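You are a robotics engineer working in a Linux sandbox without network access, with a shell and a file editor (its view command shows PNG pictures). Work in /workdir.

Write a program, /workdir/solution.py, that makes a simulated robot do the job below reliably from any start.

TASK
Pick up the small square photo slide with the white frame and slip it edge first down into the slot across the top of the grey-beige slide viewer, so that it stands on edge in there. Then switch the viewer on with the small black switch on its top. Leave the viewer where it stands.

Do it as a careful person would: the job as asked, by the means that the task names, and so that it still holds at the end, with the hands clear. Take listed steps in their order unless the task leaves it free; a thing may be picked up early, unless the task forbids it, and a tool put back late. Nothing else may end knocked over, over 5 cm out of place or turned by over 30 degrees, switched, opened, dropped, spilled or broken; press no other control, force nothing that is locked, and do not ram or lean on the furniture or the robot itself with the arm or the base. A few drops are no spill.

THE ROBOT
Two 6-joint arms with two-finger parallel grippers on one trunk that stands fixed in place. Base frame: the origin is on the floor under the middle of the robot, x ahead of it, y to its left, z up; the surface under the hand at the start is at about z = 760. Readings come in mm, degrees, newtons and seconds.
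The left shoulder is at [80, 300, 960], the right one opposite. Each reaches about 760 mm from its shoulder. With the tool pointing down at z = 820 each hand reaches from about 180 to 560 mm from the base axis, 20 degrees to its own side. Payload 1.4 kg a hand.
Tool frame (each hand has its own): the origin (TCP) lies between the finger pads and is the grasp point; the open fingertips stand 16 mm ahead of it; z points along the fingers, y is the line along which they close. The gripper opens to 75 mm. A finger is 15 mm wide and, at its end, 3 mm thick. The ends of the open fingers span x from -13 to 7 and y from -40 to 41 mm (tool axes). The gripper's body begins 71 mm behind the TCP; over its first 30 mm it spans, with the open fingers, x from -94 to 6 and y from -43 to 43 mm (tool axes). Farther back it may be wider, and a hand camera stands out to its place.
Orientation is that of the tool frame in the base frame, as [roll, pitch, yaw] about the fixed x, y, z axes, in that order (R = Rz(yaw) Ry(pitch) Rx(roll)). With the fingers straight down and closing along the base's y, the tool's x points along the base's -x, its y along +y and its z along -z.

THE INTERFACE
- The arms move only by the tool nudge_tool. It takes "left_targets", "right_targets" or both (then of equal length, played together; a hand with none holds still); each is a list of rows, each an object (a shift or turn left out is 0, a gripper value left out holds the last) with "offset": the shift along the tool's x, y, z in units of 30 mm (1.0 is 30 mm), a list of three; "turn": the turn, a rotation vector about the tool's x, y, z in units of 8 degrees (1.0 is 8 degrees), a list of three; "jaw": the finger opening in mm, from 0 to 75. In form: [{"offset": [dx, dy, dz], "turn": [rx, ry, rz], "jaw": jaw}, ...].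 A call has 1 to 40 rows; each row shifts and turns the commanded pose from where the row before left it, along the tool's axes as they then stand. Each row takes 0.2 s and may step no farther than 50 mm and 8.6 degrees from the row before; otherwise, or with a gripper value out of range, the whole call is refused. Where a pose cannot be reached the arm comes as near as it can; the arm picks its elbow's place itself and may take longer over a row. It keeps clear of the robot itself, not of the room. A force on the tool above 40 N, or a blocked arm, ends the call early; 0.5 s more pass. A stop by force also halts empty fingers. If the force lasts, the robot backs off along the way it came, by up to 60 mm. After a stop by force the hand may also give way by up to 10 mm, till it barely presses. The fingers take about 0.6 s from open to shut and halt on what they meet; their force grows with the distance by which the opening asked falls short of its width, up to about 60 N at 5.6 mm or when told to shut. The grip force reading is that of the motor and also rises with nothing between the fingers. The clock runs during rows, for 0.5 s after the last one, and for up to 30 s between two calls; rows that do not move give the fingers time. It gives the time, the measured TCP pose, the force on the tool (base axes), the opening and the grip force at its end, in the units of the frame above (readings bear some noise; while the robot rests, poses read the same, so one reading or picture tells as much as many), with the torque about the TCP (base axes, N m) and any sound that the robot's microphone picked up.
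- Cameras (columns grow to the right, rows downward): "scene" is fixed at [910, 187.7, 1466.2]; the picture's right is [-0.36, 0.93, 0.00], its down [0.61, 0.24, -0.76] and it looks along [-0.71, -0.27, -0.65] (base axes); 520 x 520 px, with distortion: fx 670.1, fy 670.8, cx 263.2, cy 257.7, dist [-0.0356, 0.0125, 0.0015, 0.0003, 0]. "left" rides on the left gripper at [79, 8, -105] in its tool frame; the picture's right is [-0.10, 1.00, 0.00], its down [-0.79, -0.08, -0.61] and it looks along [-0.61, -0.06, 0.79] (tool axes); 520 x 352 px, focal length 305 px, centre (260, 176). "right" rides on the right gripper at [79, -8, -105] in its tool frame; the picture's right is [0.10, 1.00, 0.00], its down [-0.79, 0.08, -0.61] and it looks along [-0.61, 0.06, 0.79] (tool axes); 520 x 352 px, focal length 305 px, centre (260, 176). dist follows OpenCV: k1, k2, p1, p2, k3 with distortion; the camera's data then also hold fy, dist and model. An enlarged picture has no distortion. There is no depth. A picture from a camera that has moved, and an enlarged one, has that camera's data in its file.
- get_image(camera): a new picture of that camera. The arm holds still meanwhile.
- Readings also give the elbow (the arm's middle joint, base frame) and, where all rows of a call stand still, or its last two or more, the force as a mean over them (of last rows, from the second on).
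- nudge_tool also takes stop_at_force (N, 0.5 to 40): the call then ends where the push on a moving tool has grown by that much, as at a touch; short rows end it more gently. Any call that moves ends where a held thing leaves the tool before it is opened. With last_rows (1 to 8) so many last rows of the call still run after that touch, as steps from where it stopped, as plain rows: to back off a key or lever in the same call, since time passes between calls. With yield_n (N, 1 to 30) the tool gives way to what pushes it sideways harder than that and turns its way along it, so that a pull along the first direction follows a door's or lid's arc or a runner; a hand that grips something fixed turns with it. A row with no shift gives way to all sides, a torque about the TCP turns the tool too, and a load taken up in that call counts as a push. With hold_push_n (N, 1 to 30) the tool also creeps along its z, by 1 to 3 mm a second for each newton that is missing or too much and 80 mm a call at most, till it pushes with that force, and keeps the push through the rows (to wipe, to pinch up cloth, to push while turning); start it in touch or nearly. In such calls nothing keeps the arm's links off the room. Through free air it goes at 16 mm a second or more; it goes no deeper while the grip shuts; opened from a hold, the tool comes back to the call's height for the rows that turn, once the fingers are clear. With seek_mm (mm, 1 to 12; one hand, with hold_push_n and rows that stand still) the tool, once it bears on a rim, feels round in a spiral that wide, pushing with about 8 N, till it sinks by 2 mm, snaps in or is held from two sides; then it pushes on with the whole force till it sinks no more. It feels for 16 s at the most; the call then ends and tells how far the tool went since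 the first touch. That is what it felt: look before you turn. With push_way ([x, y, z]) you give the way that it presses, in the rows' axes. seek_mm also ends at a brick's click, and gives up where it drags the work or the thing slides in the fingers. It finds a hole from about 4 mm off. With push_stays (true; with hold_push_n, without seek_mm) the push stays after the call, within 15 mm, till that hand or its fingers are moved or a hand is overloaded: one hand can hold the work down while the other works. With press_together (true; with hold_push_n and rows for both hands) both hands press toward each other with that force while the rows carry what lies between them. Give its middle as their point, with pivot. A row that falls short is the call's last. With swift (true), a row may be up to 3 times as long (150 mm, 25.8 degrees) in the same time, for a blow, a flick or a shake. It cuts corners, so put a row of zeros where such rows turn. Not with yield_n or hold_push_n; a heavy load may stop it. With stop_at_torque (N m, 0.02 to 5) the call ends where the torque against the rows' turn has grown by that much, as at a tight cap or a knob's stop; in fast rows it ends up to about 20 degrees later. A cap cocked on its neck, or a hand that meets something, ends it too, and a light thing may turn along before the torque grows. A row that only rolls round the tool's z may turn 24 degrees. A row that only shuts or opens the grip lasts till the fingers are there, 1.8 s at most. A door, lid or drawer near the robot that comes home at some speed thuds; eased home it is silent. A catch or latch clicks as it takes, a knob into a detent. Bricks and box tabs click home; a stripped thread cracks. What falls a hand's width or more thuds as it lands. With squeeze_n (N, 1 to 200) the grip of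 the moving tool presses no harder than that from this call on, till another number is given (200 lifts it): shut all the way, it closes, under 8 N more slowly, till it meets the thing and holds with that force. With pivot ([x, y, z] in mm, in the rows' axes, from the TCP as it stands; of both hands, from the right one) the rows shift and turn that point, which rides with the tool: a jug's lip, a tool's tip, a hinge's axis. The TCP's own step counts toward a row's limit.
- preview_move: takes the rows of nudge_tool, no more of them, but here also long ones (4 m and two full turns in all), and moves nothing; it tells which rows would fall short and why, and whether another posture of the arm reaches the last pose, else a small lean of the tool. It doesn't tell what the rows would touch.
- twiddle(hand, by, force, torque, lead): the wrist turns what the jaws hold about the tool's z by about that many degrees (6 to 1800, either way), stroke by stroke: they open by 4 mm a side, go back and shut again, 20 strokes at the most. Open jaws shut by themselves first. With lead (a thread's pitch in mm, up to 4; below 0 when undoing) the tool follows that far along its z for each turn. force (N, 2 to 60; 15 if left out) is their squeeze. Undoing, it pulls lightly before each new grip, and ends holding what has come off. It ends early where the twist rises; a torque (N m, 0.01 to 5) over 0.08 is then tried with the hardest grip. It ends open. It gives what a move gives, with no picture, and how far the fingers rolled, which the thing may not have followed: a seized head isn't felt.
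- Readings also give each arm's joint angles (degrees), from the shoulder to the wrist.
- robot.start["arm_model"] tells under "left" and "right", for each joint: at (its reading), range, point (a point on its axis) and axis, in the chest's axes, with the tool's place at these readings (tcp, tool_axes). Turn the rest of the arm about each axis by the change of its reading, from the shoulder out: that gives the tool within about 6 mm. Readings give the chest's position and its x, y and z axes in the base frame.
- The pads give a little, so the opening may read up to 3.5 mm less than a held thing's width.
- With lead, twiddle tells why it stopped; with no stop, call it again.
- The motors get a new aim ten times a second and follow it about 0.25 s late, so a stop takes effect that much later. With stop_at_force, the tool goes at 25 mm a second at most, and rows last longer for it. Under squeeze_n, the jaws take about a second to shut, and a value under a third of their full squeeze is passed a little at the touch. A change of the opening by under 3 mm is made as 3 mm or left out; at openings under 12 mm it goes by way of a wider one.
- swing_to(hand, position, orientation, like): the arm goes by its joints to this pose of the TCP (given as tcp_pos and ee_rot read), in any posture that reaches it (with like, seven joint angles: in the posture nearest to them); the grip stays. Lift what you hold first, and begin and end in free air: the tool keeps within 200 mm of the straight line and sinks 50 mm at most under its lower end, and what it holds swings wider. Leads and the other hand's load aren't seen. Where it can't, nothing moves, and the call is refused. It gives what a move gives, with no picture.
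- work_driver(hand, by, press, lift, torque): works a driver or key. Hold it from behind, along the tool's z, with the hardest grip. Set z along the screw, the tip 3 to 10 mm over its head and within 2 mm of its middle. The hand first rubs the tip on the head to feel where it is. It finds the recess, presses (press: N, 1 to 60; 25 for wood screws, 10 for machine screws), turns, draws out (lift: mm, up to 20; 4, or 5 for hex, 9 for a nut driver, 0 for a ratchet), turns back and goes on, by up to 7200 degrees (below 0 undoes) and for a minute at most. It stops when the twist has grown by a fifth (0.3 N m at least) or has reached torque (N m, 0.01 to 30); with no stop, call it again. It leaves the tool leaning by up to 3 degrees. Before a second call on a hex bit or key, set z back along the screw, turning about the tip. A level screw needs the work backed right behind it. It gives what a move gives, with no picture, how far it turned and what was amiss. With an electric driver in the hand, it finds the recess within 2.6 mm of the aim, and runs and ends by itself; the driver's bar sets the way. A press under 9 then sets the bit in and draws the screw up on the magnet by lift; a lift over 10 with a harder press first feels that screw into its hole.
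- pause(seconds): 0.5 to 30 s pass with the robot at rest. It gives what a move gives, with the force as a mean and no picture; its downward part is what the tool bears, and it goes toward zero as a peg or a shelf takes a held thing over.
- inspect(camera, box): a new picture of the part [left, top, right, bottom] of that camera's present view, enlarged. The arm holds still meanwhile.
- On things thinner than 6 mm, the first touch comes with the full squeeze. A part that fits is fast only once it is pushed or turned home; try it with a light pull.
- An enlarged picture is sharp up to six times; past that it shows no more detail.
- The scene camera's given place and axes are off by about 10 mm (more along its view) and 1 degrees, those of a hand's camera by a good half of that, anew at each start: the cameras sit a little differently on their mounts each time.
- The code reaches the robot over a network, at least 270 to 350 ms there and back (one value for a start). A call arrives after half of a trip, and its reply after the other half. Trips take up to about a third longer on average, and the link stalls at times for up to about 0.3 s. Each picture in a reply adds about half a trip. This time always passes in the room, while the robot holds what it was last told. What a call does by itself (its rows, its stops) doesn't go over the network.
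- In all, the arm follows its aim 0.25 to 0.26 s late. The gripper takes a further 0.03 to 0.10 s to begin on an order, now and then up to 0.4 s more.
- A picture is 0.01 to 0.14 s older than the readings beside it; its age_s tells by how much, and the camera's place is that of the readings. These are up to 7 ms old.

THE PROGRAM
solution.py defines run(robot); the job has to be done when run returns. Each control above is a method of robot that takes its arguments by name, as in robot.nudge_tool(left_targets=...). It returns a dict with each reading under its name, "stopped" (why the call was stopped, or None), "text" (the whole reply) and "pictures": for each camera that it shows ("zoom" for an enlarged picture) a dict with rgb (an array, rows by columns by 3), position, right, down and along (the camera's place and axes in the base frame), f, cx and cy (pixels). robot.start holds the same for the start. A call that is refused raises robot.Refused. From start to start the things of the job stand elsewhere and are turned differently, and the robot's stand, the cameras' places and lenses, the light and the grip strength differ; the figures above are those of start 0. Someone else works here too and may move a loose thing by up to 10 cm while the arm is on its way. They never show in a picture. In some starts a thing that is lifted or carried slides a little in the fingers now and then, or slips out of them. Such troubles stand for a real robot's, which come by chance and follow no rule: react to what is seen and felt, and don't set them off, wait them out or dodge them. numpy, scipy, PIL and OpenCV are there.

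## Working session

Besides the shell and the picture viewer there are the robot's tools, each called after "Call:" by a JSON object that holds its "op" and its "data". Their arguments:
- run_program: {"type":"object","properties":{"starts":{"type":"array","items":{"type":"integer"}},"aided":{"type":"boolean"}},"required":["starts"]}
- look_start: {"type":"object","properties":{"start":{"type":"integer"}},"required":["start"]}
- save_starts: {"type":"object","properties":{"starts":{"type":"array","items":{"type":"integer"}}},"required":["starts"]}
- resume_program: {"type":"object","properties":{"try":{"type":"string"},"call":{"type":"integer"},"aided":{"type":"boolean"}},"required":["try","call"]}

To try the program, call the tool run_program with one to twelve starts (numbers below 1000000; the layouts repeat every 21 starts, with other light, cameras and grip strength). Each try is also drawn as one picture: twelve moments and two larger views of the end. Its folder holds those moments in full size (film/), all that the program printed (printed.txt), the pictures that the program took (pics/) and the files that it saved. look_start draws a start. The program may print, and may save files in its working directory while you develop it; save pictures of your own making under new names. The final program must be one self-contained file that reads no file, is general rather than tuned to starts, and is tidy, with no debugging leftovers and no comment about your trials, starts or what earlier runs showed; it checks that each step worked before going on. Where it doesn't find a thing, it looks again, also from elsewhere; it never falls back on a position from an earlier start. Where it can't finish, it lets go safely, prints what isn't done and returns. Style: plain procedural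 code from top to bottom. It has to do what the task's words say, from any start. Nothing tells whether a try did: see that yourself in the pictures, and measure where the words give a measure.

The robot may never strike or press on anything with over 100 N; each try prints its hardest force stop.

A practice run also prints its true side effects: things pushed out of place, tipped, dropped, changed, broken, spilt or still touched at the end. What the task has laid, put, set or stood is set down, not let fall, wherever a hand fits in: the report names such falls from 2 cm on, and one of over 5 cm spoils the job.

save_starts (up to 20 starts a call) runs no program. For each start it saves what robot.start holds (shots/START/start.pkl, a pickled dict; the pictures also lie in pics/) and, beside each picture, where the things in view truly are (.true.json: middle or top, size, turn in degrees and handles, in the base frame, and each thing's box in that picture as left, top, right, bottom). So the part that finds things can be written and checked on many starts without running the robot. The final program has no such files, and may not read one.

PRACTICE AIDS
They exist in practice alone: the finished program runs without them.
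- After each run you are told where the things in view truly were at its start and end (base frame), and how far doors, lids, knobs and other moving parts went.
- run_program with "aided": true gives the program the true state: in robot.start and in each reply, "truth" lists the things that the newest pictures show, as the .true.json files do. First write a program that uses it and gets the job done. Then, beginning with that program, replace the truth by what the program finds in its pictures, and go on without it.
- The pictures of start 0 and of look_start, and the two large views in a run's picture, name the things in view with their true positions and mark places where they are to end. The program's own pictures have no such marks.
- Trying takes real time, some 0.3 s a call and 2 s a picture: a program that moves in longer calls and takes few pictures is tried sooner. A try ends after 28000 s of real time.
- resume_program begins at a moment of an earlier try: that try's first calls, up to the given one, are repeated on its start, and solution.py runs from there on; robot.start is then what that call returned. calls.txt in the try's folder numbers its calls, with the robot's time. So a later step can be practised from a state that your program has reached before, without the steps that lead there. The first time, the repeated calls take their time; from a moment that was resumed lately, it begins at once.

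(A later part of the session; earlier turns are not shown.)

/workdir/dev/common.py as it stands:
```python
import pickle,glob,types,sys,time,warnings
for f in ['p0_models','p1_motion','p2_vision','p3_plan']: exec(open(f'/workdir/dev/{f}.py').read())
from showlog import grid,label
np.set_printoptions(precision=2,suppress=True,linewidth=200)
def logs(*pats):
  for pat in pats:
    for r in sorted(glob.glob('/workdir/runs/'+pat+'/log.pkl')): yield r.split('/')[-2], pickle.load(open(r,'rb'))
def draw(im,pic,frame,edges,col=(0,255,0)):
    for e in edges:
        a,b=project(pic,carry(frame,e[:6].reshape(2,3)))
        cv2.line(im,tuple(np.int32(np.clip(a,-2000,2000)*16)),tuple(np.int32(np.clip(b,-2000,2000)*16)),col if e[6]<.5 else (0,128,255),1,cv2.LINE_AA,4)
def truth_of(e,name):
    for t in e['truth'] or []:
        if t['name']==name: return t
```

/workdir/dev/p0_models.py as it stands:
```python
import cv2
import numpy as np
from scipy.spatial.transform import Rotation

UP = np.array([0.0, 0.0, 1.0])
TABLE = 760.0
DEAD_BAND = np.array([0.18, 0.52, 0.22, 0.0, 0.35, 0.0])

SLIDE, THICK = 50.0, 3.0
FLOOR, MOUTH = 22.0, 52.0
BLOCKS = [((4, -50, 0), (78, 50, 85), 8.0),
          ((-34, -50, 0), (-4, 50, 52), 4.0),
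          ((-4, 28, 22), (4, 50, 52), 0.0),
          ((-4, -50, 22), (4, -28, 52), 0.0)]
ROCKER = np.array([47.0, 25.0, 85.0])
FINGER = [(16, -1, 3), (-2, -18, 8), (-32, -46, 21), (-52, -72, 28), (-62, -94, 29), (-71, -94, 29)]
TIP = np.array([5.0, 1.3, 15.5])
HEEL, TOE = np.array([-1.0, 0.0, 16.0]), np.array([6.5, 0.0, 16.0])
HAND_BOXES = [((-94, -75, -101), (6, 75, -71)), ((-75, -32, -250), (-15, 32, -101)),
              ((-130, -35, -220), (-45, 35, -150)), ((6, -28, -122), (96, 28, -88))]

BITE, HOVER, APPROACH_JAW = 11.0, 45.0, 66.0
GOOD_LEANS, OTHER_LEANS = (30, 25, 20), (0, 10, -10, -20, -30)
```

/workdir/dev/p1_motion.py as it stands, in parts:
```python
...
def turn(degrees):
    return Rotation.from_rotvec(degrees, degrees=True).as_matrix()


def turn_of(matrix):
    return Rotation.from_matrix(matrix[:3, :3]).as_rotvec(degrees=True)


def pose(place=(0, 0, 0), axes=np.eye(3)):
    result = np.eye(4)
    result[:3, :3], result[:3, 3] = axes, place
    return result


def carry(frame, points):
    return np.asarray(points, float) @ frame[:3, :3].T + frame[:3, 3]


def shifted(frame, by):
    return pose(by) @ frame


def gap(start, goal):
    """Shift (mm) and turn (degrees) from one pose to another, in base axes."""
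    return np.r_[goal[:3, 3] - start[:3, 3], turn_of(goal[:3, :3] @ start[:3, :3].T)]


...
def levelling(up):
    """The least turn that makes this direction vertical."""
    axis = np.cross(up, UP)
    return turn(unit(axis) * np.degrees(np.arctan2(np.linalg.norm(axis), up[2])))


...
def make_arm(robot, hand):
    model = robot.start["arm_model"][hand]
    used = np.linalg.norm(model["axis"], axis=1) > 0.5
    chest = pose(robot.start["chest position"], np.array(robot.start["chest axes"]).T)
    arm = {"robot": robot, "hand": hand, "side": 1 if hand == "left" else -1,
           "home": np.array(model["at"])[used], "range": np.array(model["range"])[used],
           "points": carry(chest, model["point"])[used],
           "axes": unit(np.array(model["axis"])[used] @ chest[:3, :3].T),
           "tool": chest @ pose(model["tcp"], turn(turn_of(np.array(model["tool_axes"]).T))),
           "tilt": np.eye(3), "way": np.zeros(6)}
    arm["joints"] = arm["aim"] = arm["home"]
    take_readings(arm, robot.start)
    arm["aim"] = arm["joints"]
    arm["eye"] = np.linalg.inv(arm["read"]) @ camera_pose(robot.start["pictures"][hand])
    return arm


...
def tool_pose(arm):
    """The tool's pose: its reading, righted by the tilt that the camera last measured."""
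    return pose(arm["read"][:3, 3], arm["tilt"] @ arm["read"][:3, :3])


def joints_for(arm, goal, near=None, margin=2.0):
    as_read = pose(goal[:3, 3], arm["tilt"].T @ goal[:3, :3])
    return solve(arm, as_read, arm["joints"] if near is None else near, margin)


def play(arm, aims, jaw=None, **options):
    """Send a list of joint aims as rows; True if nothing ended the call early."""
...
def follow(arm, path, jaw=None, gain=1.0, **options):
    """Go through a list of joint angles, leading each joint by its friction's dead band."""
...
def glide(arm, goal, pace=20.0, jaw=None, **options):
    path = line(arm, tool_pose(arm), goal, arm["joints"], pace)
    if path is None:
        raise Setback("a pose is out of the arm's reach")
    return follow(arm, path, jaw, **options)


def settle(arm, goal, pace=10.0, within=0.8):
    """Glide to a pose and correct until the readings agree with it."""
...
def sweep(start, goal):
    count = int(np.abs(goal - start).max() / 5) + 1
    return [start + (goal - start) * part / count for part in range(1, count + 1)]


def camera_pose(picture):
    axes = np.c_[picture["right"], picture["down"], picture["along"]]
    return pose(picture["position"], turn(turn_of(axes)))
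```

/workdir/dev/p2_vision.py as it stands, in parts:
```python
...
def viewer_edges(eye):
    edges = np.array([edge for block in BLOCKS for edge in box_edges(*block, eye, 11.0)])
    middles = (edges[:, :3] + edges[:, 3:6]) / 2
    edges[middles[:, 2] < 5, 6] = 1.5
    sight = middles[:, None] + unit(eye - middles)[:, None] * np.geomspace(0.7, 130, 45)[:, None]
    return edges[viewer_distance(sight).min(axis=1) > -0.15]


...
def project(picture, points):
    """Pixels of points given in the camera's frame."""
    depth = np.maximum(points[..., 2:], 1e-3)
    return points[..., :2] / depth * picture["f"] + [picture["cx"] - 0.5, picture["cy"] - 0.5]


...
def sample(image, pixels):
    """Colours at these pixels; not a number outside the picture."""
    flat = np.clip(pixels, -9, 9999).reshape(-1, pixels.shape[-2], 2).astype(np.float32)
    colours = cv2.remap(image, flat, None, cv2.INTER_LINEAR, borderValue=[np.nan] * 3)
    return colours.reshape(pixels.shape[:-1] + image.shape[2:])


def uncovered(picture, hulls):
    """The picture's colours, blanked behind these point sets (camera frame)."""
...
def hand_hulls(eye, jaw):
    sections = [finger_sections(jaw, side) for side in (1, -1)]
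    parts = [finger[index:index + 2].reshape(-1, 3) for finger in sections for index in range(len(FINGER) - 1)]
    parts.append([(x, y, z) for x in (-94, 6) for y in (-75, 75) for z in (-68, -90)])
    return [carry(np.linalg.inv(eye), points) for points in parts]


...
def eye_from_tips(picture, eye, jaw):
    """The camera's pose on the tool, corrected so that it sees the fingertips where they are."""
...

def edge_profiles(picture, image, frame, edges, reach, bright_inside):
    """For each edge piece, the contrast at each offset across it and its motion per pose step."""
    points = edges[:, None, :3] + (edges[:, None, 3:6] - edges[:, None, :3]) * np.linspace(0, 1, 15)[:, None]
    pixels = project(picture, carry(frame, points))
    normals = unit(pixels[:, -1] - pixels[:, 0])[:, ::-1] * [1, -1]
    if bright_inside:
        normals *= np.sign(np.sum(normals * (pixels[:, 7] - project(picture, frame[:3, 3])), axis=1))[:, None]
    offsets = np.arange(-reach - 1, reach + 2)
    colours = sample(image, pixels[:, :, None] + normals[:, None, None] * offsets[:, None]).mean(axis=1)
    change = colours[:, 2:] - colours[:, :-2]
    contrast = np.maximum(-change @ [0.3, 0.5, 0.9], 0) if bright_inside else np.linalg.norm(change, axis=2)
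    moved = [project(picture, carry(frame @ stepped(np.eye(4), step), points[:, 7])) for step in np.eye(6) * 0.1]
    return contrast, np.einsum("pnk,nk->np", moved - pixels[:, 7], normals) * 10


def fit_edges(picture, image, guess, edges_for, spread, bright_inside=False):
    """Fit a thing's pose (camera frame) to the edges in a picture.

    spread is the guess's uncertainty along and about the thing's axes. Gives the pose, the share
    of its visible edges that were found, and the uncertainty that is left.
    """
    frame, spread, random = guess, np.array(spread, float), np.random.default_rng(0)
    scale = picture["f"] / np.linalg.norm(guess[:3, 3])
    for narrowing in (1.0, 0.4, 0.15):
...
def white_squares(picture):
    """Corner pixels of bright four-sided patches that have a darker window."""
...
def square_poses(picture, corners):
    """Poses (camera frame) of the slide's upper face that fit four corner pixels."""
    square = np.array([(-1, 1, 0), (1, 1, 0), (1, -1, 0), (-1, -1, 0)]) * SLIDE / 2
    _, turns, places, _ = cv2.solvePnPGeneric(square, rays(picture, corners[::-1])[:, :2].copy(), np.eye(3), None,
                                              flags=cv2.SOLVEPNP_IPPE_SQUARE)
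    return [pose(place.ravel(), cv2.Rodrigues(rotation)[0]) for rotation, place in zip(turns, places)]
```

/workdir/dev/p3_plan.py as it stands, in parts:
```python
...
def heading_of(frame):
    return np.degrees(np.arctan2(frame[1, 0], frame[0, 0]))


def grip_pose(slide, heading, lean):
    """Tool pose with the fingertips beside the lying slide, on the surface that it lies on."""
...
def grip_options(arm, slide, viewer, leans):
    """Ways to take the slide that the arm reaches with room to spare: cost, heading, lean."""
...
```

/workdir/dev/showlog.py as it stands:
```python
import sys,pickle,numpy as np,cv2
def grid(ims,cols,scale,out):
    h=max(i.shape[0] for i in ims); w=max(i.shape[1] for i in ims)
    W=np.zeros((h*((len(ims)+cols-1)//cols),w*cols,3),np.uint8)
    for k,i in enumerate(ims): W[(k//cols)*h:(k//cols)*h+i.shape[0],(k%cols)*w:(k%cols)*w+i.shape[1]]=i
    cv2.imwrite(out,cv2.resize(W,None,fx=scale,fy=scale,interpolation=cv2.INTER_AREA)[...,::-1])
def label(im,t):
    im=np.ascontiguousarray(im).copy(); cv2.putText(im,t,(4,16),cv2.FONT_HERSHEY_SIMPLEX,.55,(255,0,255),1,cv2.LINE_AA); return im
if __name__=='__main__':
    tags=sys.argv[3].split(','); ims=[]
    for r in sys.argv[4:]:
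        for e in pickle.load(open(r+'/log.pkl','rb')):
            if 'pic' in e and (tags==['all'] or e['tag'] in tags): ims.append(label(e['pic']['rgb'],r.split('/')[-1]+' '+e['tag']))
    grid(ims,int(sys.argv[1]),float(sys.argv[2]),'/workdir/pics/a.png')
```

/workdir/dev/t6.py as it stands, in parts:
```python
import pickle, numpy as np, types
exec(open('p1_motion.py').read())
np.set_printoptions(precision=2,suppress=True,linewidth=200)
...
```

```bash
cd /workdir/dev; cat > t10.py <<'EOF'
exec(open('common.py').read())
ims=[]
for name,L in logs('008*','011*'):
    eye={e['hand']:eye_from_tips(e['pic'],e['eye'],e['jaw']) for e in L if e['tag']=='tips'}
    tr=truth_of(L[0],'slide viewer')
    if tr is None: continue
    V=pose(np.array(tr['centre'])*[1,1,0]+[-22,0,760])
    print(name,V[:3,3])
    for k,e in enumerate(L):
        if e['tag'] in('v25','v45','v60','v60z','sw'):
            pic=e['pic']; cam=e['read']@eye['right']; t0=time.time()
            im=uncovered(pic,hand_hulls(eye['right'],e['jaw']))
            F,share,sd=fit_edges(pic,im,np.linalg.inv(cam)@V,viewer_edges,[7,7,7,3,3,3])
            W=cam@F; E=levelling(W[:3,2]); p=e['read'][:3,3]+E@(W[:3,3]-e['read'][:3,3])
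            print('  ',e['tag'].ljust(4),round(share,2),'sd',sd,'tilt',turn_of(E)[:2],'poserr',p-V[:3,3],'yaw',round(heading_of(W),1),round(time.time()-t0,2))
            o=pic['rgb'].copy(); draw(o,pic,F,viewer_edges(np.linalg.inv(F)[:3,3])); 
            ims.append(label(o,name+e['tag']))
pickle.dump(ims,open('/tmp/ims.pkl','wb'))
grid(ims[14:23],3,1,'../pics/a.png')
EOF
python3 t10.py
```

```text
008_start18 [471.  20. 760.]
   v25  0.86 sd [0.26 0.22 0.18 0.29 0.17 0.28] tilt [1.13 4.68] poserr [ 0.4   6.13 -0.75] yaw 5.0 0.09
   v45  0.82 sd [0.4  0.17 0.18 0.23 0.19 0.28] tilt [3.19 4.54] poserr [2.7  7.34 0.86] yaw 2.2 0.08
   v60  0.8 sd [0.4  0.11 0.11 0.13 0.12 0.24] tilt [3.35 4.08] poserr [0.61 3.65 3.69] yaw 1.3 0.07
   v60z 0.84 sd [0.51 0.09 0.12 0.07 0.15 0.19] tilt [3.76 1.45] poserr [-6.5   6.19  8.12] yaw 0.1 0.07
   v60  0.76 sd [0.35 0.1  0.07 0.1  0.1  0.3 ] tilt [ 3.39 -2.01] poserr [7.04 3.69 4.74] yaw 1.3 0.08
   v60z 0.77 sd [0.24 0.08 0.06 0.08 0.08 0.18] tilt [3.33 3.68] poserr [0.36 3.66 3.42] yaw 1.3 0.08
008_start24 [421.  20. 760.]
   v25  0.91 sd [0.25 0.18 0.17 0.24 0.16 0.22] tilt [-0.45  1.91] poserr [-1.66  4.47 -2.4 ] yaw 3.1 0.07
   v45  0.87 sd [0.35 0.14 0.15 0.19 0.15 0.24] tilt [0.84 1.48] poserr [ 0.05  4.5  -1.06] yaw 2.1 0.07
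   v60  0.81 sd [0.38 0.1  0.11 0.12 0.12 0.25] tilt [1.22 1.61] poserr [ 0.95  2.52 -0.13] yaw 0.5 0.07
   v60z 0.8 sd [0.29 0.07 0.08 0.08 0.09 0.19] tilt [1.09 1.36] poserr [0.08 2.27 0.36] yaw 0.9 0.07
   v60  0.88 sd [0.29 0.09 0.06 0.08 0.09 0.26] tilt [ 1.03 -2.61] poserr [6.08 2.65 1.85] yaw 0.9 0.07
   v60z 0.83 sd [0.21 0.07 0.04 0.06 0.07 0.2 ] tilt [ 1.19 -2.43] poserr [5.6  2.81 1.88] yaw 0.8 0.07
011_start0 [471.  70. 760.]
   v25  0.49 sd [0.57 0.28 0.4  0.4  0.25 0.36] tilt [-0.58  5.23] poserr [-8.4   3.3   8.54] yaw -4.9 0.06
   v45  0.53 sd [0.58 0.17 0.27 0.25 0.2  0.34] tilt [-5.23  4.58] poserr [-10.6   -3.16  15.28] yaw -2.0 0.07
   v60  0.69 sd [0.69 0.19 0.13 0.1  0.16 0.46] tilt [-6.41 -3.83] poserr [ -2.37 -13.54  20.25] yaw 3.1 0.07
   v60z 0.36 sd [0.61 0.16 0.19 0.18 0.18 0.42] tilt [-0.93  1.6 ] poserr [-11.49   0.4   10.34] yaw 5.5 0.08
   v60  0.36 sd [0.72 0.21 0.25 0.22 0.19 0.51] tilt [-6.64  7.22] poserr [-19.91  -2.28   8.33] yaw 2.5 0.07
   v60z 0.34 sd [0.48 0.16 0.14 0.14 0.15 0.34] tilt [-4.65  5.78] poserr [-22.68  -3.11  10.93] yaw -1.5 0.07
   sw   0.39 sd [0.64 0.31 0.37 0.44 0.29 0.45] tilt [-2.85  4.82] poserr [-7.19 -0.72 11.98] yaw -0.9 0.07
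011_start13 [421.  20. 760.]
   v25  0.82 sd [0.25 0.21 0.17 0.28 0.16 0.28] tilt [-2.22  2.2 ] poserr [-2.82  4.59 -2.01] yaw -1.7 0.07
   v45  0.81 sd [0.35 0.16 0.16 0.21 0.16 0.25] tilt [-3.07  1.6 ] poserr [-1.44  4.17 -0.37] yaw -0.5 0.07
   v60  0.8 sd [0.4  0.13 0.14 0.15 0.14 0.24] tilt [-2.96  1.59] poserr [-2.45  3.87  1.21] yaw -0.6 0.07
   v60z 0.79 sd [0.28 0.09 0.1  0.11 0.1  0.19] tilt [-2.79  1.5 ] poserr [-2.24  4.15  1.13] yaw -1.0 0.07
   v60  0.66 sd [0.57 0.14 0.13 0.14 0.16 0.36] tilt [-1.92  0.92] poserr [ -5.16 -14.23   2.27] yaw -0.6 0.08
   v60z 0.68 sd [0.25 0.08 0.05 0.08 0.08 0.28] tilt [-2.86 -4.31] poserr [5.53 3.98 2.79] yaw -1.2 0.07
   sw   0.9 sd [0.51 0.32 0.39 0.39 0.44 0.49] tilt [-1.95 -1.5 ] poserr [6.83 4.88 1.45] yaw -2.6 0.07
011_start16 [471. -30. 760.]
   v25  0.88 sd [0.24 0.19 0.16 0.25 0.16 0.24] tilt [-0.83  3.83] poserr [ 1.19  4.03 -0.36] yaw -2.2 0.07
   v45  0.86 sd [0.33 0.14 0.15 0.19 0.17 0.23] tilt [-1.24  3.29] poserr [0.87 7.44 2.8 ] yaw -2.7 0.08
   v60  0.76 sd [0.43 0.1  0.08 0.1  0.11 0.38] tilt [-2.14 -5.47] poserr [8.04 7.54 8.43] yaw -1.1 0.08
   v60z 0.75 sd [0.39 0.08 0.07 0.08 0.1  0.3 ] tilt [-2.52 -5.82] poserr [7.9  7.28 9.03] yaw -1.9 0.07
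   v60  0.55 sd [0.74 0.19 0.15 0.14 0.16 0.46] tilt [-2.71  1.16] poserr [-11.47 -11.48   8.82] yaw 1.4 0.08
   v60z 0.51 sd [0.47 0.12 0.11 0.1  0.12 0.3 ] tilt [-2.6   2.91] poserr [ -6.43 -13.23   6.39] yaw 1.2 0.08
   sw   1.0 sd [0.45 0.31 0.37 0.32 0.39 0.31] tilt [-1.55  1.38] poserr [3.7  5.27 4.95] yaw -1.7 0.07
011_start2 [421.  20. 760.]
   v25  0.94 sd [0.2  0.17 0.14 0.23 0.14 0.22] tilt [-1.7   3.31] poserr [-5.35 10.46 -0.13] yaw 1.9 0.08
   v45  0.95 sd [0.29 0.11 0.12 0.16 0.15 0.19] tilt [-1.16  2.56] poserr [-4.9  10.08  3.35] yaw 1.6 0.08
   v60  0.92 sd [0.28 0.08 0.09 0.11 0.11 0.23] tilt [-0.87  2.93] poserr [-4.95  7.82  5.26] yaw 0.7 0.07
   v60z 0.78 sd [0.24 0.06 0.07 0.09 0.09 0.19] tilt [-0.93  2.99] poserr [-5.11  7.57  5.13] yaw 0.9 0.08
   v60  0.79 sd [0.34 0.1  0.09 0.13 0.1  0.33] tilt [-0.9  2.7] poserr [-5.14  7.43  4.68] yaw 1.0 0.08
   v60z 0.86 sd [0.3  0.07 0.05 0.07 0.09 0.26] tilt [-0.71 -2.  ] poserr [-0.28  7.95  6.24] yaw 0.6 0.08
   sw   1.0 sd [0.43 0.29 0.33 0.32 0.37 0.3 ] tilt [-1.22  0.62] poserr [2.92 6.09 4.98] yaw 1.5 0.07
011_start22 [471.  20. 760.]
   v25  0.85 sd [0.25 0.18 0.17 0.24 0.2  0.22] tilt [-1.65  1.23] poserr [ 0.95  3.91 -1.12] yaw -2.8 0.08
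   v45  0.9 sd [0.29 0.15 0.13 0.19 0.15 0.24] tilt [-2.87  1.89] poserr [-0.22  4.39  0.13] yaw -1.7 0.07
   v60  0.84 sd [0.35 0.13 0.12 0.14 0.13 0.24] tilt [-3.11  2.39] poserr [-0.88  4.7   1.03] yaw -1.7 0.07
   v60z 0.79 sd [0.29 0.09 0.1  0.1  0.1  0.19] tilt [-3.06  2.34] poserr [-1.05  4.81  1.  ] yaw -1.9 0.07
   v60  0.82 sd [0.28 0.1  0.08 0.11 0.11 0.23] tilt [-3.43  2.5 ] poserr [-1.49  4.7   1.56] yaw -1.7 0.07
   v60z 0.75 sd [0.3  0.07 0.07 0.08 0.1  0.19] tilt [-3.43  2.42] poserr [-1.79  4.65  1.65] yaw -1.7 0.07
   sw   1.0 sd [0.43 0.3  0.35 0.32 0.4  0.33] tilt [-2.63 -0.09] poserr [3.78 3.49 2.68] yaw -2.0 0.07
011_start23 [421.  20. 760.]
   v25  0.92 sd [0.24 0.2  0.17 0.27 0.16 0.27] tilt [-2.16  2.93] poserr [-4.02  9.5  -0.38] yaw 2.1 0.07
   v45  0.83 sd [0.35 0.13 0.15 0.17 0.17 0.21] tilt [-0.85  2.67] poserr [-3.45 10.58  2.56] yaw 0.5 0.07
   v60  0.83 sd [0.37 0.1  0.11 0.12 0.12 0.26] tilt [-0.91  2.67] poserr [-5.41  8.75  4.66] yaw 0.2 0.07
   v60z 0.83 sd [0.26 0.07 0.07 0.09 0.09 0.19] tilt [-1.01  2.67] poserr [-5.73  8.46  4.67] yaw 0.3 0.07
   v60  0.81 sd [0.32 0.1  0.08 0.11 0.1  0.28] tilt [-1.15  2.67] poserr [-4.84  8.15  4.65] yaw 0.7 0.08
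   v60z 0.8 sd [0.25 0.07 0.05 0.07 0.08 0.25] tilt [-1.05 -1.53] poserr [0.09 8.28 5.81] yaw 0.6 0.08
   sw   0.91 sd [0.51 0.31 0.38 0.32 0.39 0.3 ] tilt [-1.32  0.26] poserr [3.74 5.46 4.19] yaw 1.2 0.07
011_start7 [521.  20. 760.]
   v25  0.88 sd [0.27 0.21 0.17 0.26 0.17 0.27] tilt [-0.29  0.77] poserr [ 0.86 -1.92 -4.68] yaw -1.6 0.08
   v45  0.9 sd [0.32 0.12 0.13 0.16 0.14 0.18] tilt [-0.56  0.6 ] poserr [ 2.08  0.02 -2.91] yaw -1.3 0.07
   v60  0.83 sd [0.36 0.1  0.11 0.13 0.12 0.24] tilt [-1.18  0.88] poserr [ 2.17  0.58 -3.23] yaw -1.1 0.07
   v60z 0.82 sd [0.26 0.07 0.07 0.09 0.09 0.19] tilt [-1.05  0.76] poserr [ 2.19  0.69 -3.06] yaw -1.0 0.08
   v60  0.85 sd [0.32 0.1  0.08 0.1  0.1  0.24] tilt [-1.15  0.71] poserr [ 2.7  -0.86 -2.86] yaw -0.8 0.07
   v60z 0.83 sd [0.27 0.08 0.05 0.07 0.08 0.26] tilt [-0.86 -3.84] poserr [ 9.35 -0.29 -1.15] yaw -1.2 0.07
   sw   0.94 sd [0.36 0.16 0.19 0.21 0.17 0.22] tilt [-0.01  0.67] poserr [ 2.69 -1.66 -4.23] yaw -2.1 0.07
011_start8 [421.  20. 760.]
   v25  0.86 sd [0.25 0.2  0.17 0.27 0.17 0.26] tilt [-1.87  2.04] poserr [-0.8  -0.72 -3.98] yaw -2.2 0.07
   v45  0.87 sd [0.37 0.16 0.16 0.22 0.19 0.28] tilt [-2.87  1.16] poserr [ 1.48 -0.3  -2.78] yaw -0.7 0.07
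   v60  0.84 sd [0.47 0.19 0.17 0.17 0.17 0.3 ] tilt [-2.5   1.42] poserr [-0.22  1.75 -0.88] yaw -0.3 0.07
   v60z 0.84 sd [0.39 0.14 0.13 0.14 0.14 0.24] tilt [-2.52  1.18] poserr [-0.61  1.58 -0.54] yaw -0.2 0.07
   v60  0.85 sd [0.32 0.11 0.09 0.11 0.11 0.25] tilt [-2.76  1.66] poserr [ 1.13  0.63 -0.98] yaw -1.8 0.07
   v60z 0.77 sd [0.26 0.08 0.07 0.08 0.08 0.21] tilt [-2.75  1.4 ] poserr [ 0.13  0.6  -0.58] yaw -1.7 0.07
   sw   1.0 sd [0.51 0.33 0.39 0.35 0.42 0.35] tilt [-2.21 -1.05] poserr [6.02 0.52 0.85] yaw -2.0 0.08
```

View /workdir/pics/a.png

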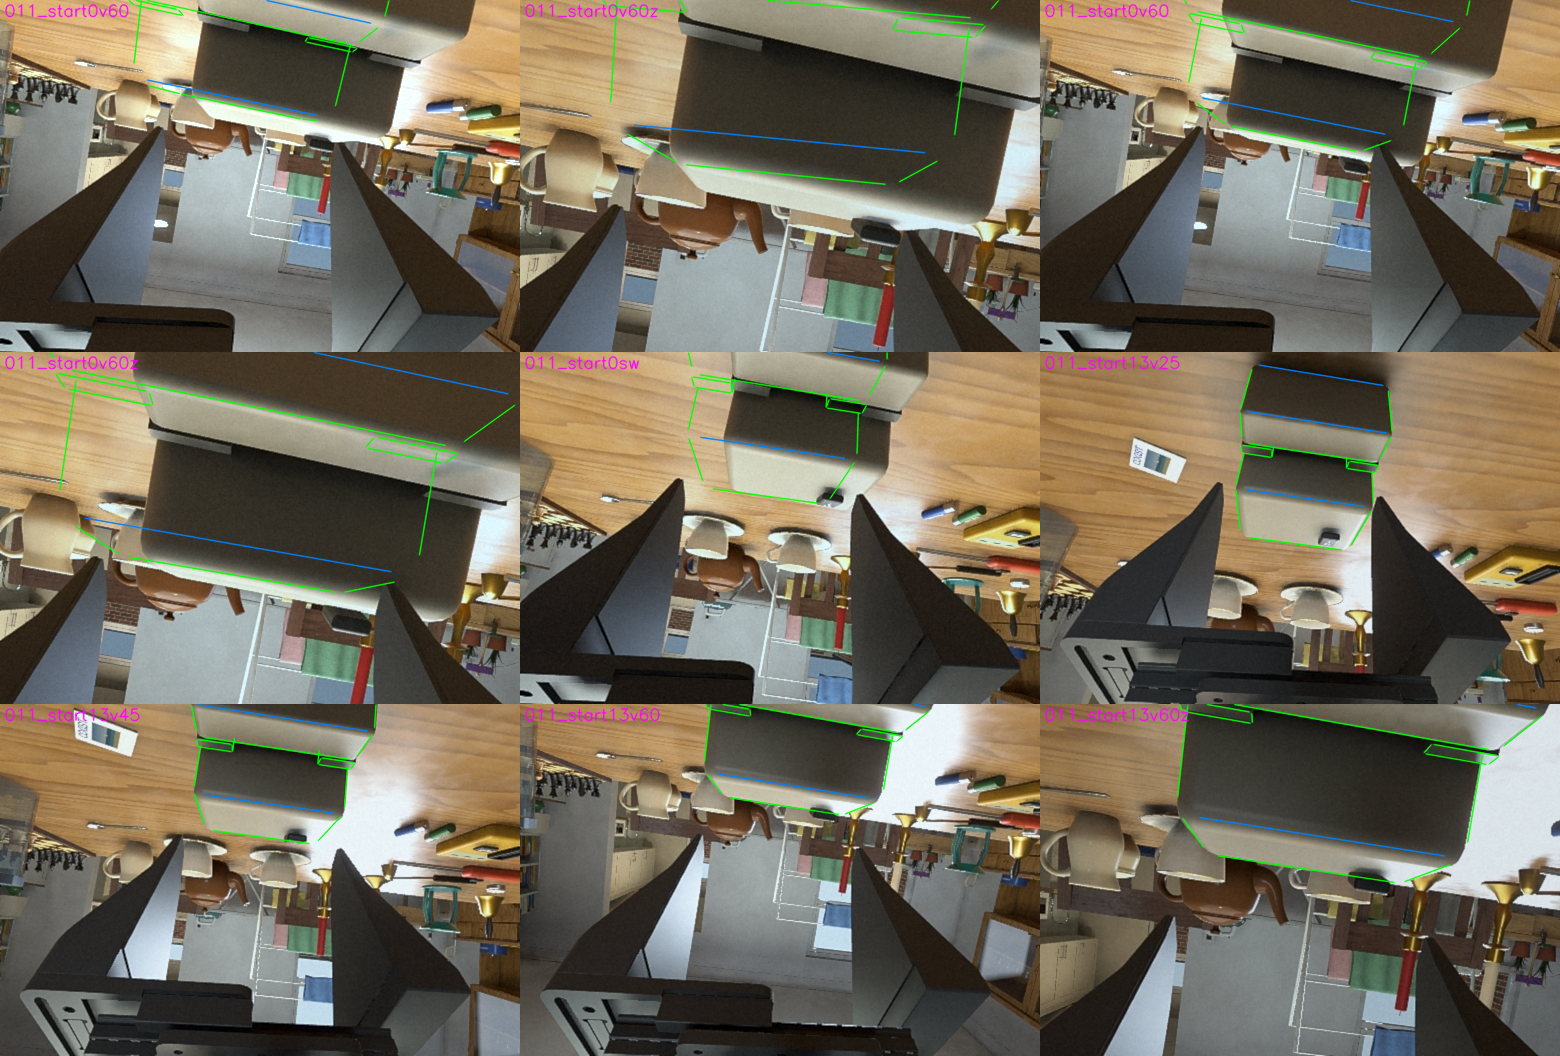

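```bash
cd /workdir/dev; cat > t11.py <<'EOF'
exec(open('common.py').read())
ims=[]
for name,L in logs('011_start2','011_start7','011_start22'):
    eye={e['hand']:eye_from_tips(e['pic'],e['eye'],e['jaw']) for e in L if e['tag']=='tips'}
    tr=truth_of(L[0],'slide viewer')
    V=pose(np.array(tr['centre'])*[1,1,0]+[-22,0,760])
    for tag in ('v45','v60z'):
        e=[e for e in L if e['tag']==tag][0]
        pic=e['pic']; cam=e['read']@eye['right']
        im=uncovered(pic,hand_hulls(eye['right'],e['jaw']))
        F,share,sd=fit_edges(pic,im,np.linalg.inv(cam)@V,viewer_edges,[7,7,7,3,3,3])
        k=3.6 if tag=='v45' else 1.8
        big=dict(f=pic['f']*k,cx=pic['cx']*k,cy=pic['cy']*k)
        o=cv2.resize(pic['rgb'],None,fx=k,fy=k,interpolation=cv2.INTER_CUBIC)
        for ed in viewer_edges(np.linalg.inv(F)[:3,3]):
            for p in project(big,carry(F,ed[:6].reshape(2,3))): cv2.circle(o,tuple(np.int32(p)),1,(0,255,0) if ed[6]<.5 else (0,128,255),-1)
        c=project(big,carry(F,[0,0,55])); x0=int(np.clip(c[0]-468,0,o.shape[1]-936)); 
        ims.append(label(o[:520,x0:x0+936],name+tag))
grid(ims,2,1,'../pics/a.png')
for name,L in logs('011_start0'):
    print([(e['tag'],(truth_of(e,'slide viewer') or {}).get('centre')) for e in L])
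EOF
python3 t11.py
```

```text
[('start', [493.0, 70.0, 802.0]), ('tips', [493.0, 70.0, 802.0]), ('tips', [493.0, 70.0, 802.0]), ('survey', [493.0, 70.0, 802.0]), ('survey', [493.0, 70.0, 802.0]), ('v25', [493.0, 70.0, 802.0]), ('v45', [493.0, 70.0, 802.0]), ('v60', [493.0, 70.0, 802.0]), ('v60z', [493.0, 70.0, 802.0]), ('v60', [493.0, 70.0, 802.0]), ('v60z', [493.0, 70.0, 802.0]), ('sw', [493.0, 70.0, 802.0]), ('s1', [493.0, 70.0, 802.0]), ('s1z', [493.0, 70.0, 802.0]), ('s2', [493.0, 70.0, 802.0]), ('s2z', [493.0, 70.0, 802.0])]
```

View /workdir/pics/a.png

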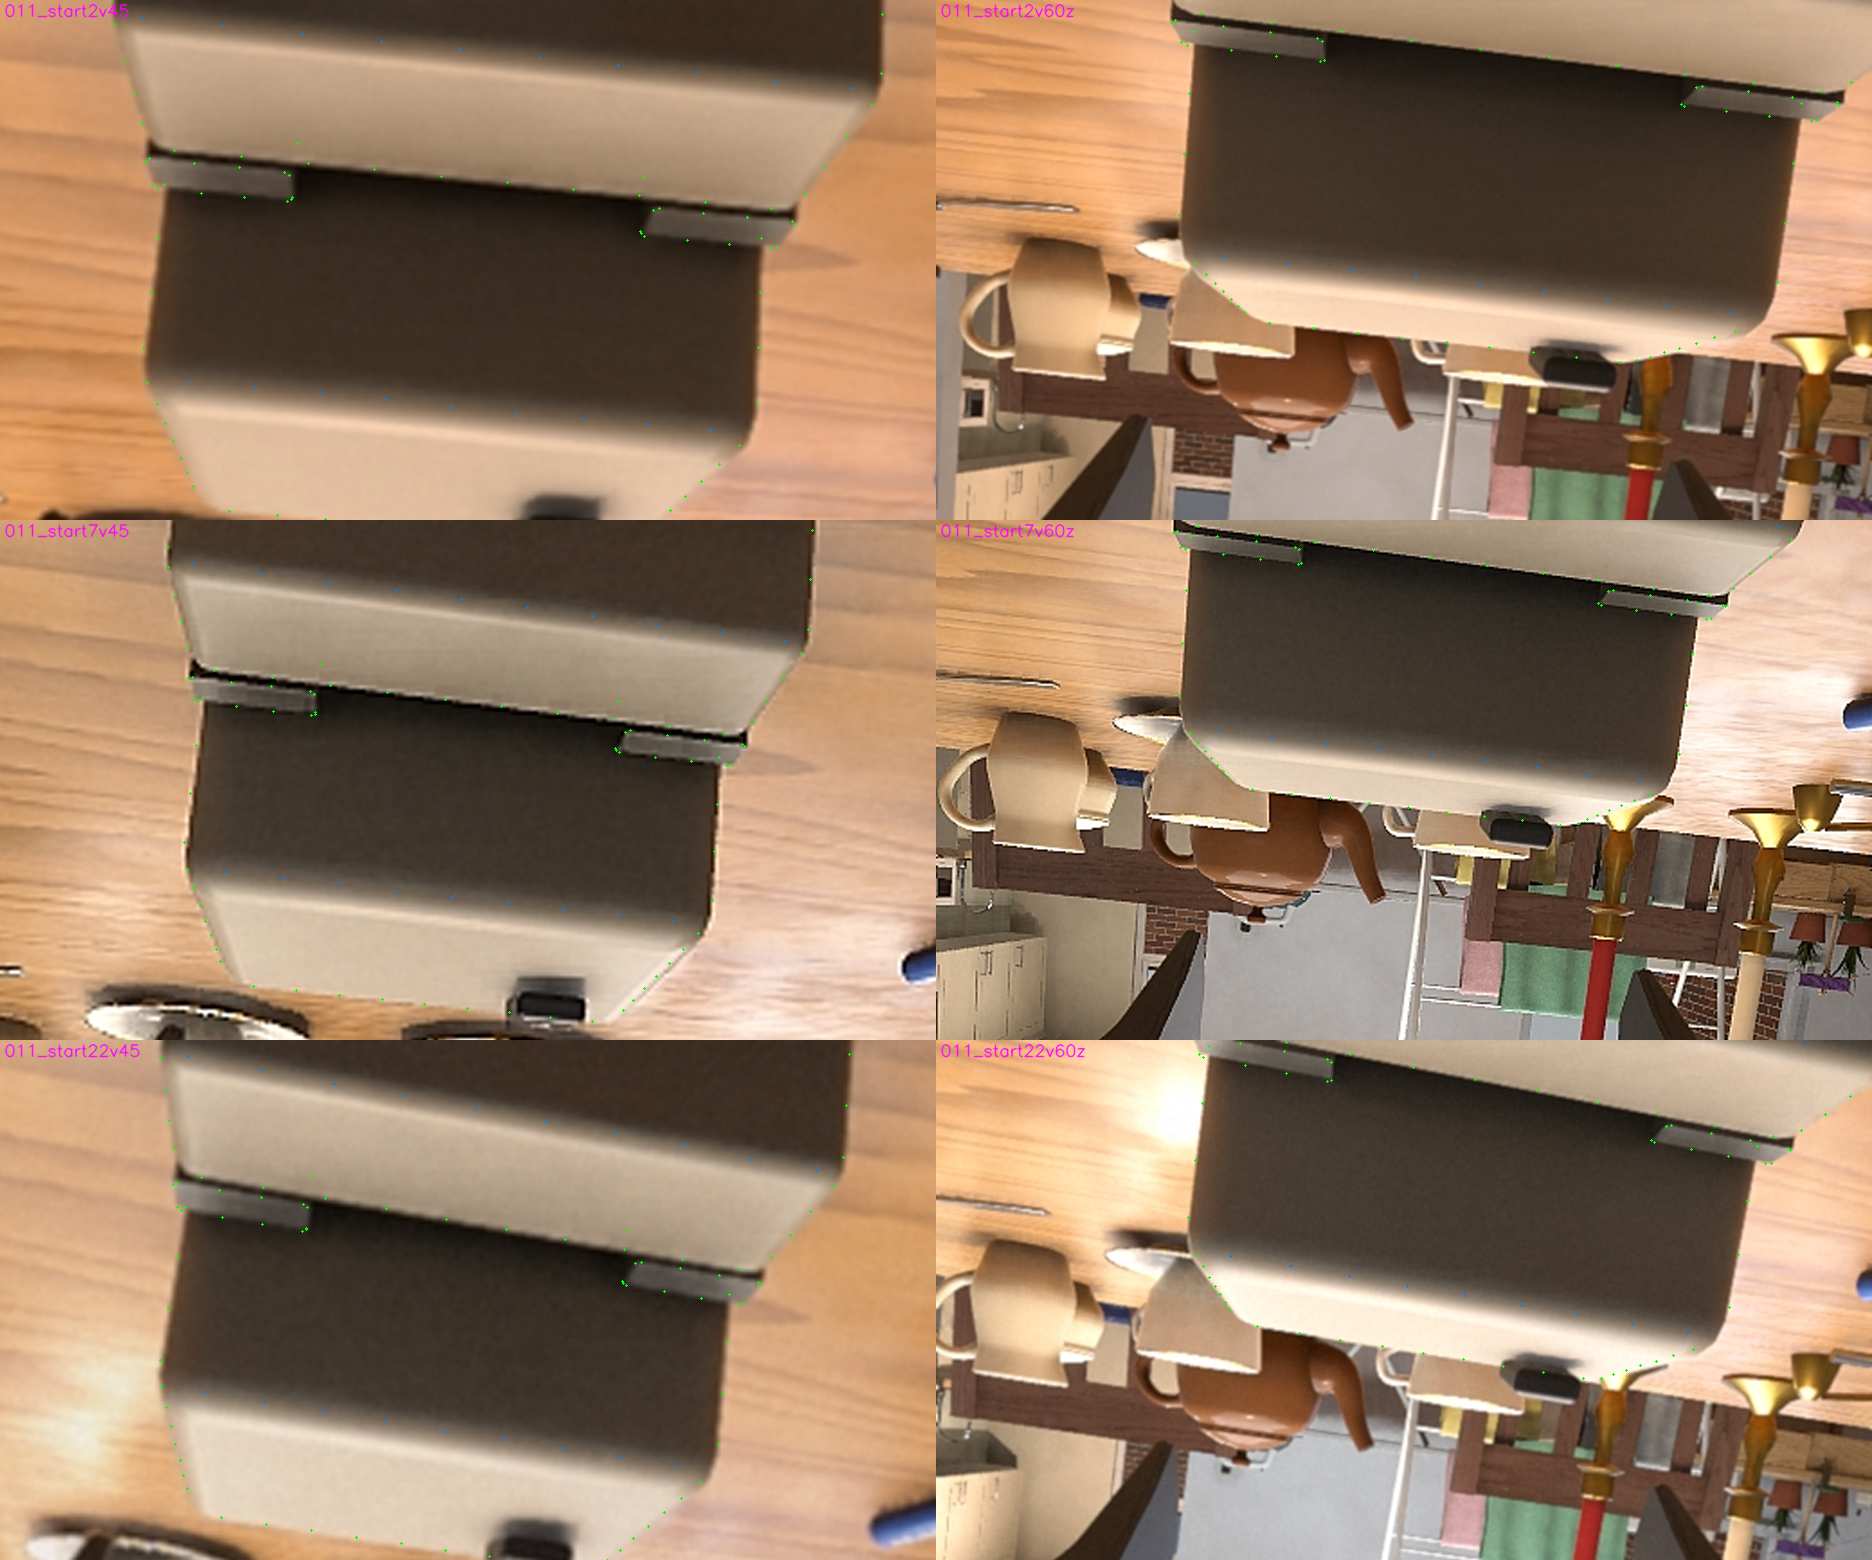

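```bash
cd /workdir/dev; python3 - <<'EOF'
s=open('p1_motion.py').read()
s=s.replace('''    arm["eye"] = np.linalg.inv(arm["read"]) @ camera_pose(robot.start["pictures"][hand])
''','''    arm["lens"] = robot.start["pictures"][hand]
    arm["eye"] = np.linalg.inv(arm["read"]) @ camera_pose(arm["lens"])
''')
open('p1_motion.py','w').write(s)
s=open('p0_models.py').read()
s=s.replace('''BLOCKS = [((4, -50, 0), (78, 50, 85), 8.0),
          ((-34, -50, 0), (-4, 50, 52), 4.0),
          ((-4, 28, 22), (4, 50, 52), 0.0),
          ((-4, -50, 22), (4, -28, 52), 0.0)]''','''BLOCKS = [((3.5, -50, 0), (78, 50, 85), 7.5),
          ((-34, -50, 0), (-3.5, 50, 52), 4.5),
          ((-3.5, 28, 22), (3.5, 50, 52), 0.0),
          ((-3.5, -50, 22), (3.5, -28, 52), 0.0)]''')
open('p0_models.py','w').write(s)
EOF
cat > p4_look.py <<'EOF'


# ---------------------------------------------------------------- looking

def look(arm, points=None):
    """A picture from the hand, enlarged around these points if any, with the fingers blanked."""
    size = np.array(arm["lens"]["rgb"].shape[1::-1], float)
    low, share = np.zeros(2), 1.0
    if points is not None:
        pixels = project(arm["lens"], carry(np.linalg.inv(tool_pose(arm) @ arm["eye"]), points))
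        first, last = np.clip(pixels.min(axis=0), 0, size), np.clip(pixels.max(axis=0), 0, size)
        share = np.clip(((last - first) / size).max(), 0.2, 1.0)
        low = np.clip((first + last - share * size) / 2, 0, (1 - share) * size)
    reply = arm["robot"].inspect(camera=arm["hand"], box=np.r_[low, low + share * size].round(1).tolist())
    picture = reply["pictures"]["zoom"]
    picture["clear"] = uncovered(picture, hand_hulls(arm["eye"], arm["jaw"]))
    NOTE(arm, picture, reply)
    return picture


def around_slide(slide, margin):
    return carry(slide, np.array([(1, 1, 0), (1, -1, 0), (-1, 1, 0), (-1, -1, 0)]) * (SLIDE / 2 + margin))


def level_by(arm, seen, trust=1.0):
    """Right the arm's tilt by a level thing seen by its camera; gives the thing's pose."""
    up = (tool_pose(arm) @ arm["eye"] @ seen)[:3, 2]
    arm["tilt"] = turn(trust * turn_of(levelling(up))) @ arm["tilt"]
    thing = tool_pose(arm) @ arm["eye"] @ seen
    return pose(thing[:3, 3], levelling(thing[:3, 2]) @ thing[:3, :3])


def lying_slide(arm, picture, expected=None):
    """The pose (camera frame) of a slide that lies flat in this picture, or None."""
    camera = tool_pose(arm) @ arm["eye"]
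    guesses = [guess for corners in white_squares(picture) for guess in square_poses(picture, corners)]
    guesses = [guess for guess in guesses if (camera @ guess)[2, 2] > 0.9 and -25 < (camera @ guess)[2, 3] - TABLE < 110]
    guesses = sorted(guesses, key=lambda guess: -(camera @ guess)[2, 2])[:3]
    guesses += [] if expected is None else [np.linalg.inv(camera) @ expected]
    for guess in guesses:
        seen, share, doubt = fit_edges(picture, guess, slide_edges, [2, 2, 4, 5, 5, 2], True)
        if share > 0.75 and (camera @ seen)[2, 2] > 0.97:
            FITTED(picture, seen, slide_edges, share, doubt)
            return seen, doubt
    return None, None
EOF
python3 - <<'EOF'
s=open('/workdir/dev/p2_vision.py').read()
s=s.replace('def edge_profiles(picture, image, frame,','def edge_profiles(picture, frame,').replace('colours = sample(image, pixels[:, :, None]','colours = sample(picture["clear"], pixels[:, :, None]')
s=s.replace('def fit_edges(picture, image, guess','def fit_edges(picture, guess').replace('edge_profiles(picture, image, frame','edge_profiles(picture, frame')
open('/workdir/dev/p2_vision.py','w').write(s)
EOF
cat > dbg.py <<'EOF'

import pickle, sys
np.set_printoptions(precision=1, suppress=True, linewidth=200)
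LOG = []
TAG = ['']
def NOTE(arm, picture, reply):
    LOG.append(dict(tag=TAG[0], hand=arm['hand'], pic={k: v for k, v in picture.items() if k != 'clear'}, read=arm['read'].copy(), tool=tool_pose(arm),
                    eye=arm['eye'].copy(), jaw=arm['jaw'], joints=arm['joints'], truth=reply.get('truth'), fits=[], time=reply.get('time')))
def FITTED(picture, seen, edges_for, share, doubt):
    LOG[-1]['fits'].append((seen, edges_for.__name__, share, doubt))
def TRUE(name):
    for t in LOG[-1]['truth'] or []:
        if t['name'] == name: return t
    return {}
def SAVE():
    pickle.dump(LOG, open('log.pkl', 'wb'))
EOF
cat > e5.py <<'EOF'

def far(arm,T,jaw=None):
    q=joints_for(arm,T,arm['home'])
    up=np.array([0,-10,0,0,0,0.])
    follow(arm,sweep(arm['joints'],arm['joints']+up)+sweep(arm['joints']+up,q+up)+sweep(q+up,q),jaw)
def st(arm,t):
    r=arm['reply']; print(t,'jaw',round(arm['jaw'],1),'gf',r[arm['hand']+'_grip_force'],'F',arm['force'],'stopped',r['stopped'])
def run(robot):
  try: go(robot)
  finally: SAVE()
def go(robot):
    arms={h:make_arm(robot,h) for h in ['left','right']}
    T={t['name']:t for t in robot.start['truth']}
    viewer=pose(np.array(T['slide viewer']['centre'])*[1,1,0]+[-22,0,760])
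    slide=pose(np.array(T['photo slide']['centre'])*[1,1,0]+[0,0,763],turn([0,0,T['photo slide']['yaw']]))
    cost,hand,heading,lean=min((c,h,a,l) for h in arms for c,a,l in grip_options(arms[h],slide,viewer,GOOD_LEANS))
    arm=arms[hand]; print(hand,heading,lean)
    arm['eye']=eye_from_tips(robot.inspect(camera=hand,box=[130,88,390,264])['pictures']['zoom'],arm['eye'],arm['jaw'])
    far(arm,shifted(grip_pose(slide,heading,lean),HOVER*UP),APPROACH_JAW)
    TAG[0]='approach'
    for height,margin in ((HOVER,45),(20,12),(6,6),(6,6),(-2,5),(None,5)):
        seen,doubt=lying_slide(arm,look(arm,around_slide(slide,margin)),slide)
        slide=level_by(arm,seen)
        grip=grip_pose(slide,heading,lean)
        print('miss',gap(tool_pose(arm),grip),'tilt',turn_of(arm['tilt']),'doubt',doubt.round(2)[2:5]*10,'slide',slide[:3,3],'F',arm['force'])
        if height is None: break
        if height>0: settle(arm,shifted(grip,height*UP))
        else: glide(arm,shifted(grip,height*UP),pace=4)
    held=np.linalg.inv(tool_pose(arm))@slide
    heading+=(heading_of(slide)-heading+45)%90-45
    held=np.linalg.inv(tool_pose(arm))@pose(slide[:3,3],turn([0,0,heading]))
    play(arm,[arm['aim']]*6,jaw=0,squeeze_n=15); st(arm,'closed')
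    def inhand(held,spread=[2,2,1.5,2,4,2]):
        pic=look(arm,around_slide(tool_pose(arm)@held,6))
        seen,share,doubt=fit_edges(pic,np.linalg.inv(arm['eye'])@held,slide_edges,spread,True)
        FITTED(pic,seen,slide_edges,share,doubt)
        new=arm['eye']@seen
        print('  held change',gap(np.eye(4),np.linalg.inv(held)@new),round(share,2),'doubt',doubt*10,'truth',TRUE('photo slide').get('centre'),TRUE('photo slide').get('tilt'),TRUE('photo slide').get('yaw'))
        return new
    TAG[0]='held'
    held=inhand(held)
    glide(arm,shifted(tool_pose(arm),HOVER*UP),pace=10); st(arm,'lifted')
    held=inhand(held)
    AX=np.array([(0,0,-1),(0,-1,0),(-1,0,0.)]).T
    def goal(back,lift): return viewer@pose([-1.5-back,0,FLOOR+25+lift],AX)@np.linalg.inv(held)
    g=goal(25,65); g[:3,:3]=turn([0,20,0])@g[:3,:3]
    far(arm,g); st(arm,'carried')
    TAG[0]='insert'
    spread=[8,8,8,3,3,3]
    for back,lift in ((15,50),(1,38),(1,34),(0.5,24),(0.5,14),(0.5,4),(None,None)):
        held=inhand(held,[1,1,1,1,2,1])
        pic=look(arm,carry(viewer,[(x,y,z) for x in (-34,10) for y in(-60,60) for z in (45,90)]))
        pic['clear']=uncovered(pic,hand_hulls(arm['eye'],arm['jaw'])+[carry(np.linalg.inv(arm['eye']),around_slide(held,1))])
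        seen,share,doubt=fit_edges(pic,np.linalg.inv(tool_pose(arm)@arm['eye'])@viewer,viewer_edges,spread)
        FITTED(pic,seen,viewer_edges,share,doubt); spread=[2,2,2,1,1,1]
        viewer=level_by(arm,seen)
        rel=np.linalg.inv(viewer)@tool_pose(arm)@held
        print('viewer',viewer[:3,3],round(heading_of(viewer),1),round(share,2),'tilt',turn_of(arm['tilt']),'lower edge',carry(rel,[25,0,-1.5]),'rot',turn_of(rel[:3,:3]@AX.T),'F',arm['force'])
        if back is None: break
        if lift>30: settle(arm,goal(back,lift),pace=6)
        else: glide(arm,goal(back,lift),pace=4)
    play(arm,[arm['aim']]*4,jaw=62); st(arm,'opened')
    TAG[0]='after'
    look(arm)
    glide(arm,shifted(tool_pose(arm),[-25,0,30]))
    look(arm)
EOF
cat p0_models.py p1_motion.py p2_vision.py p3_plan.py p4_look.py dbg.py e5.py > ../solution.py
```

```text
(no output)
```

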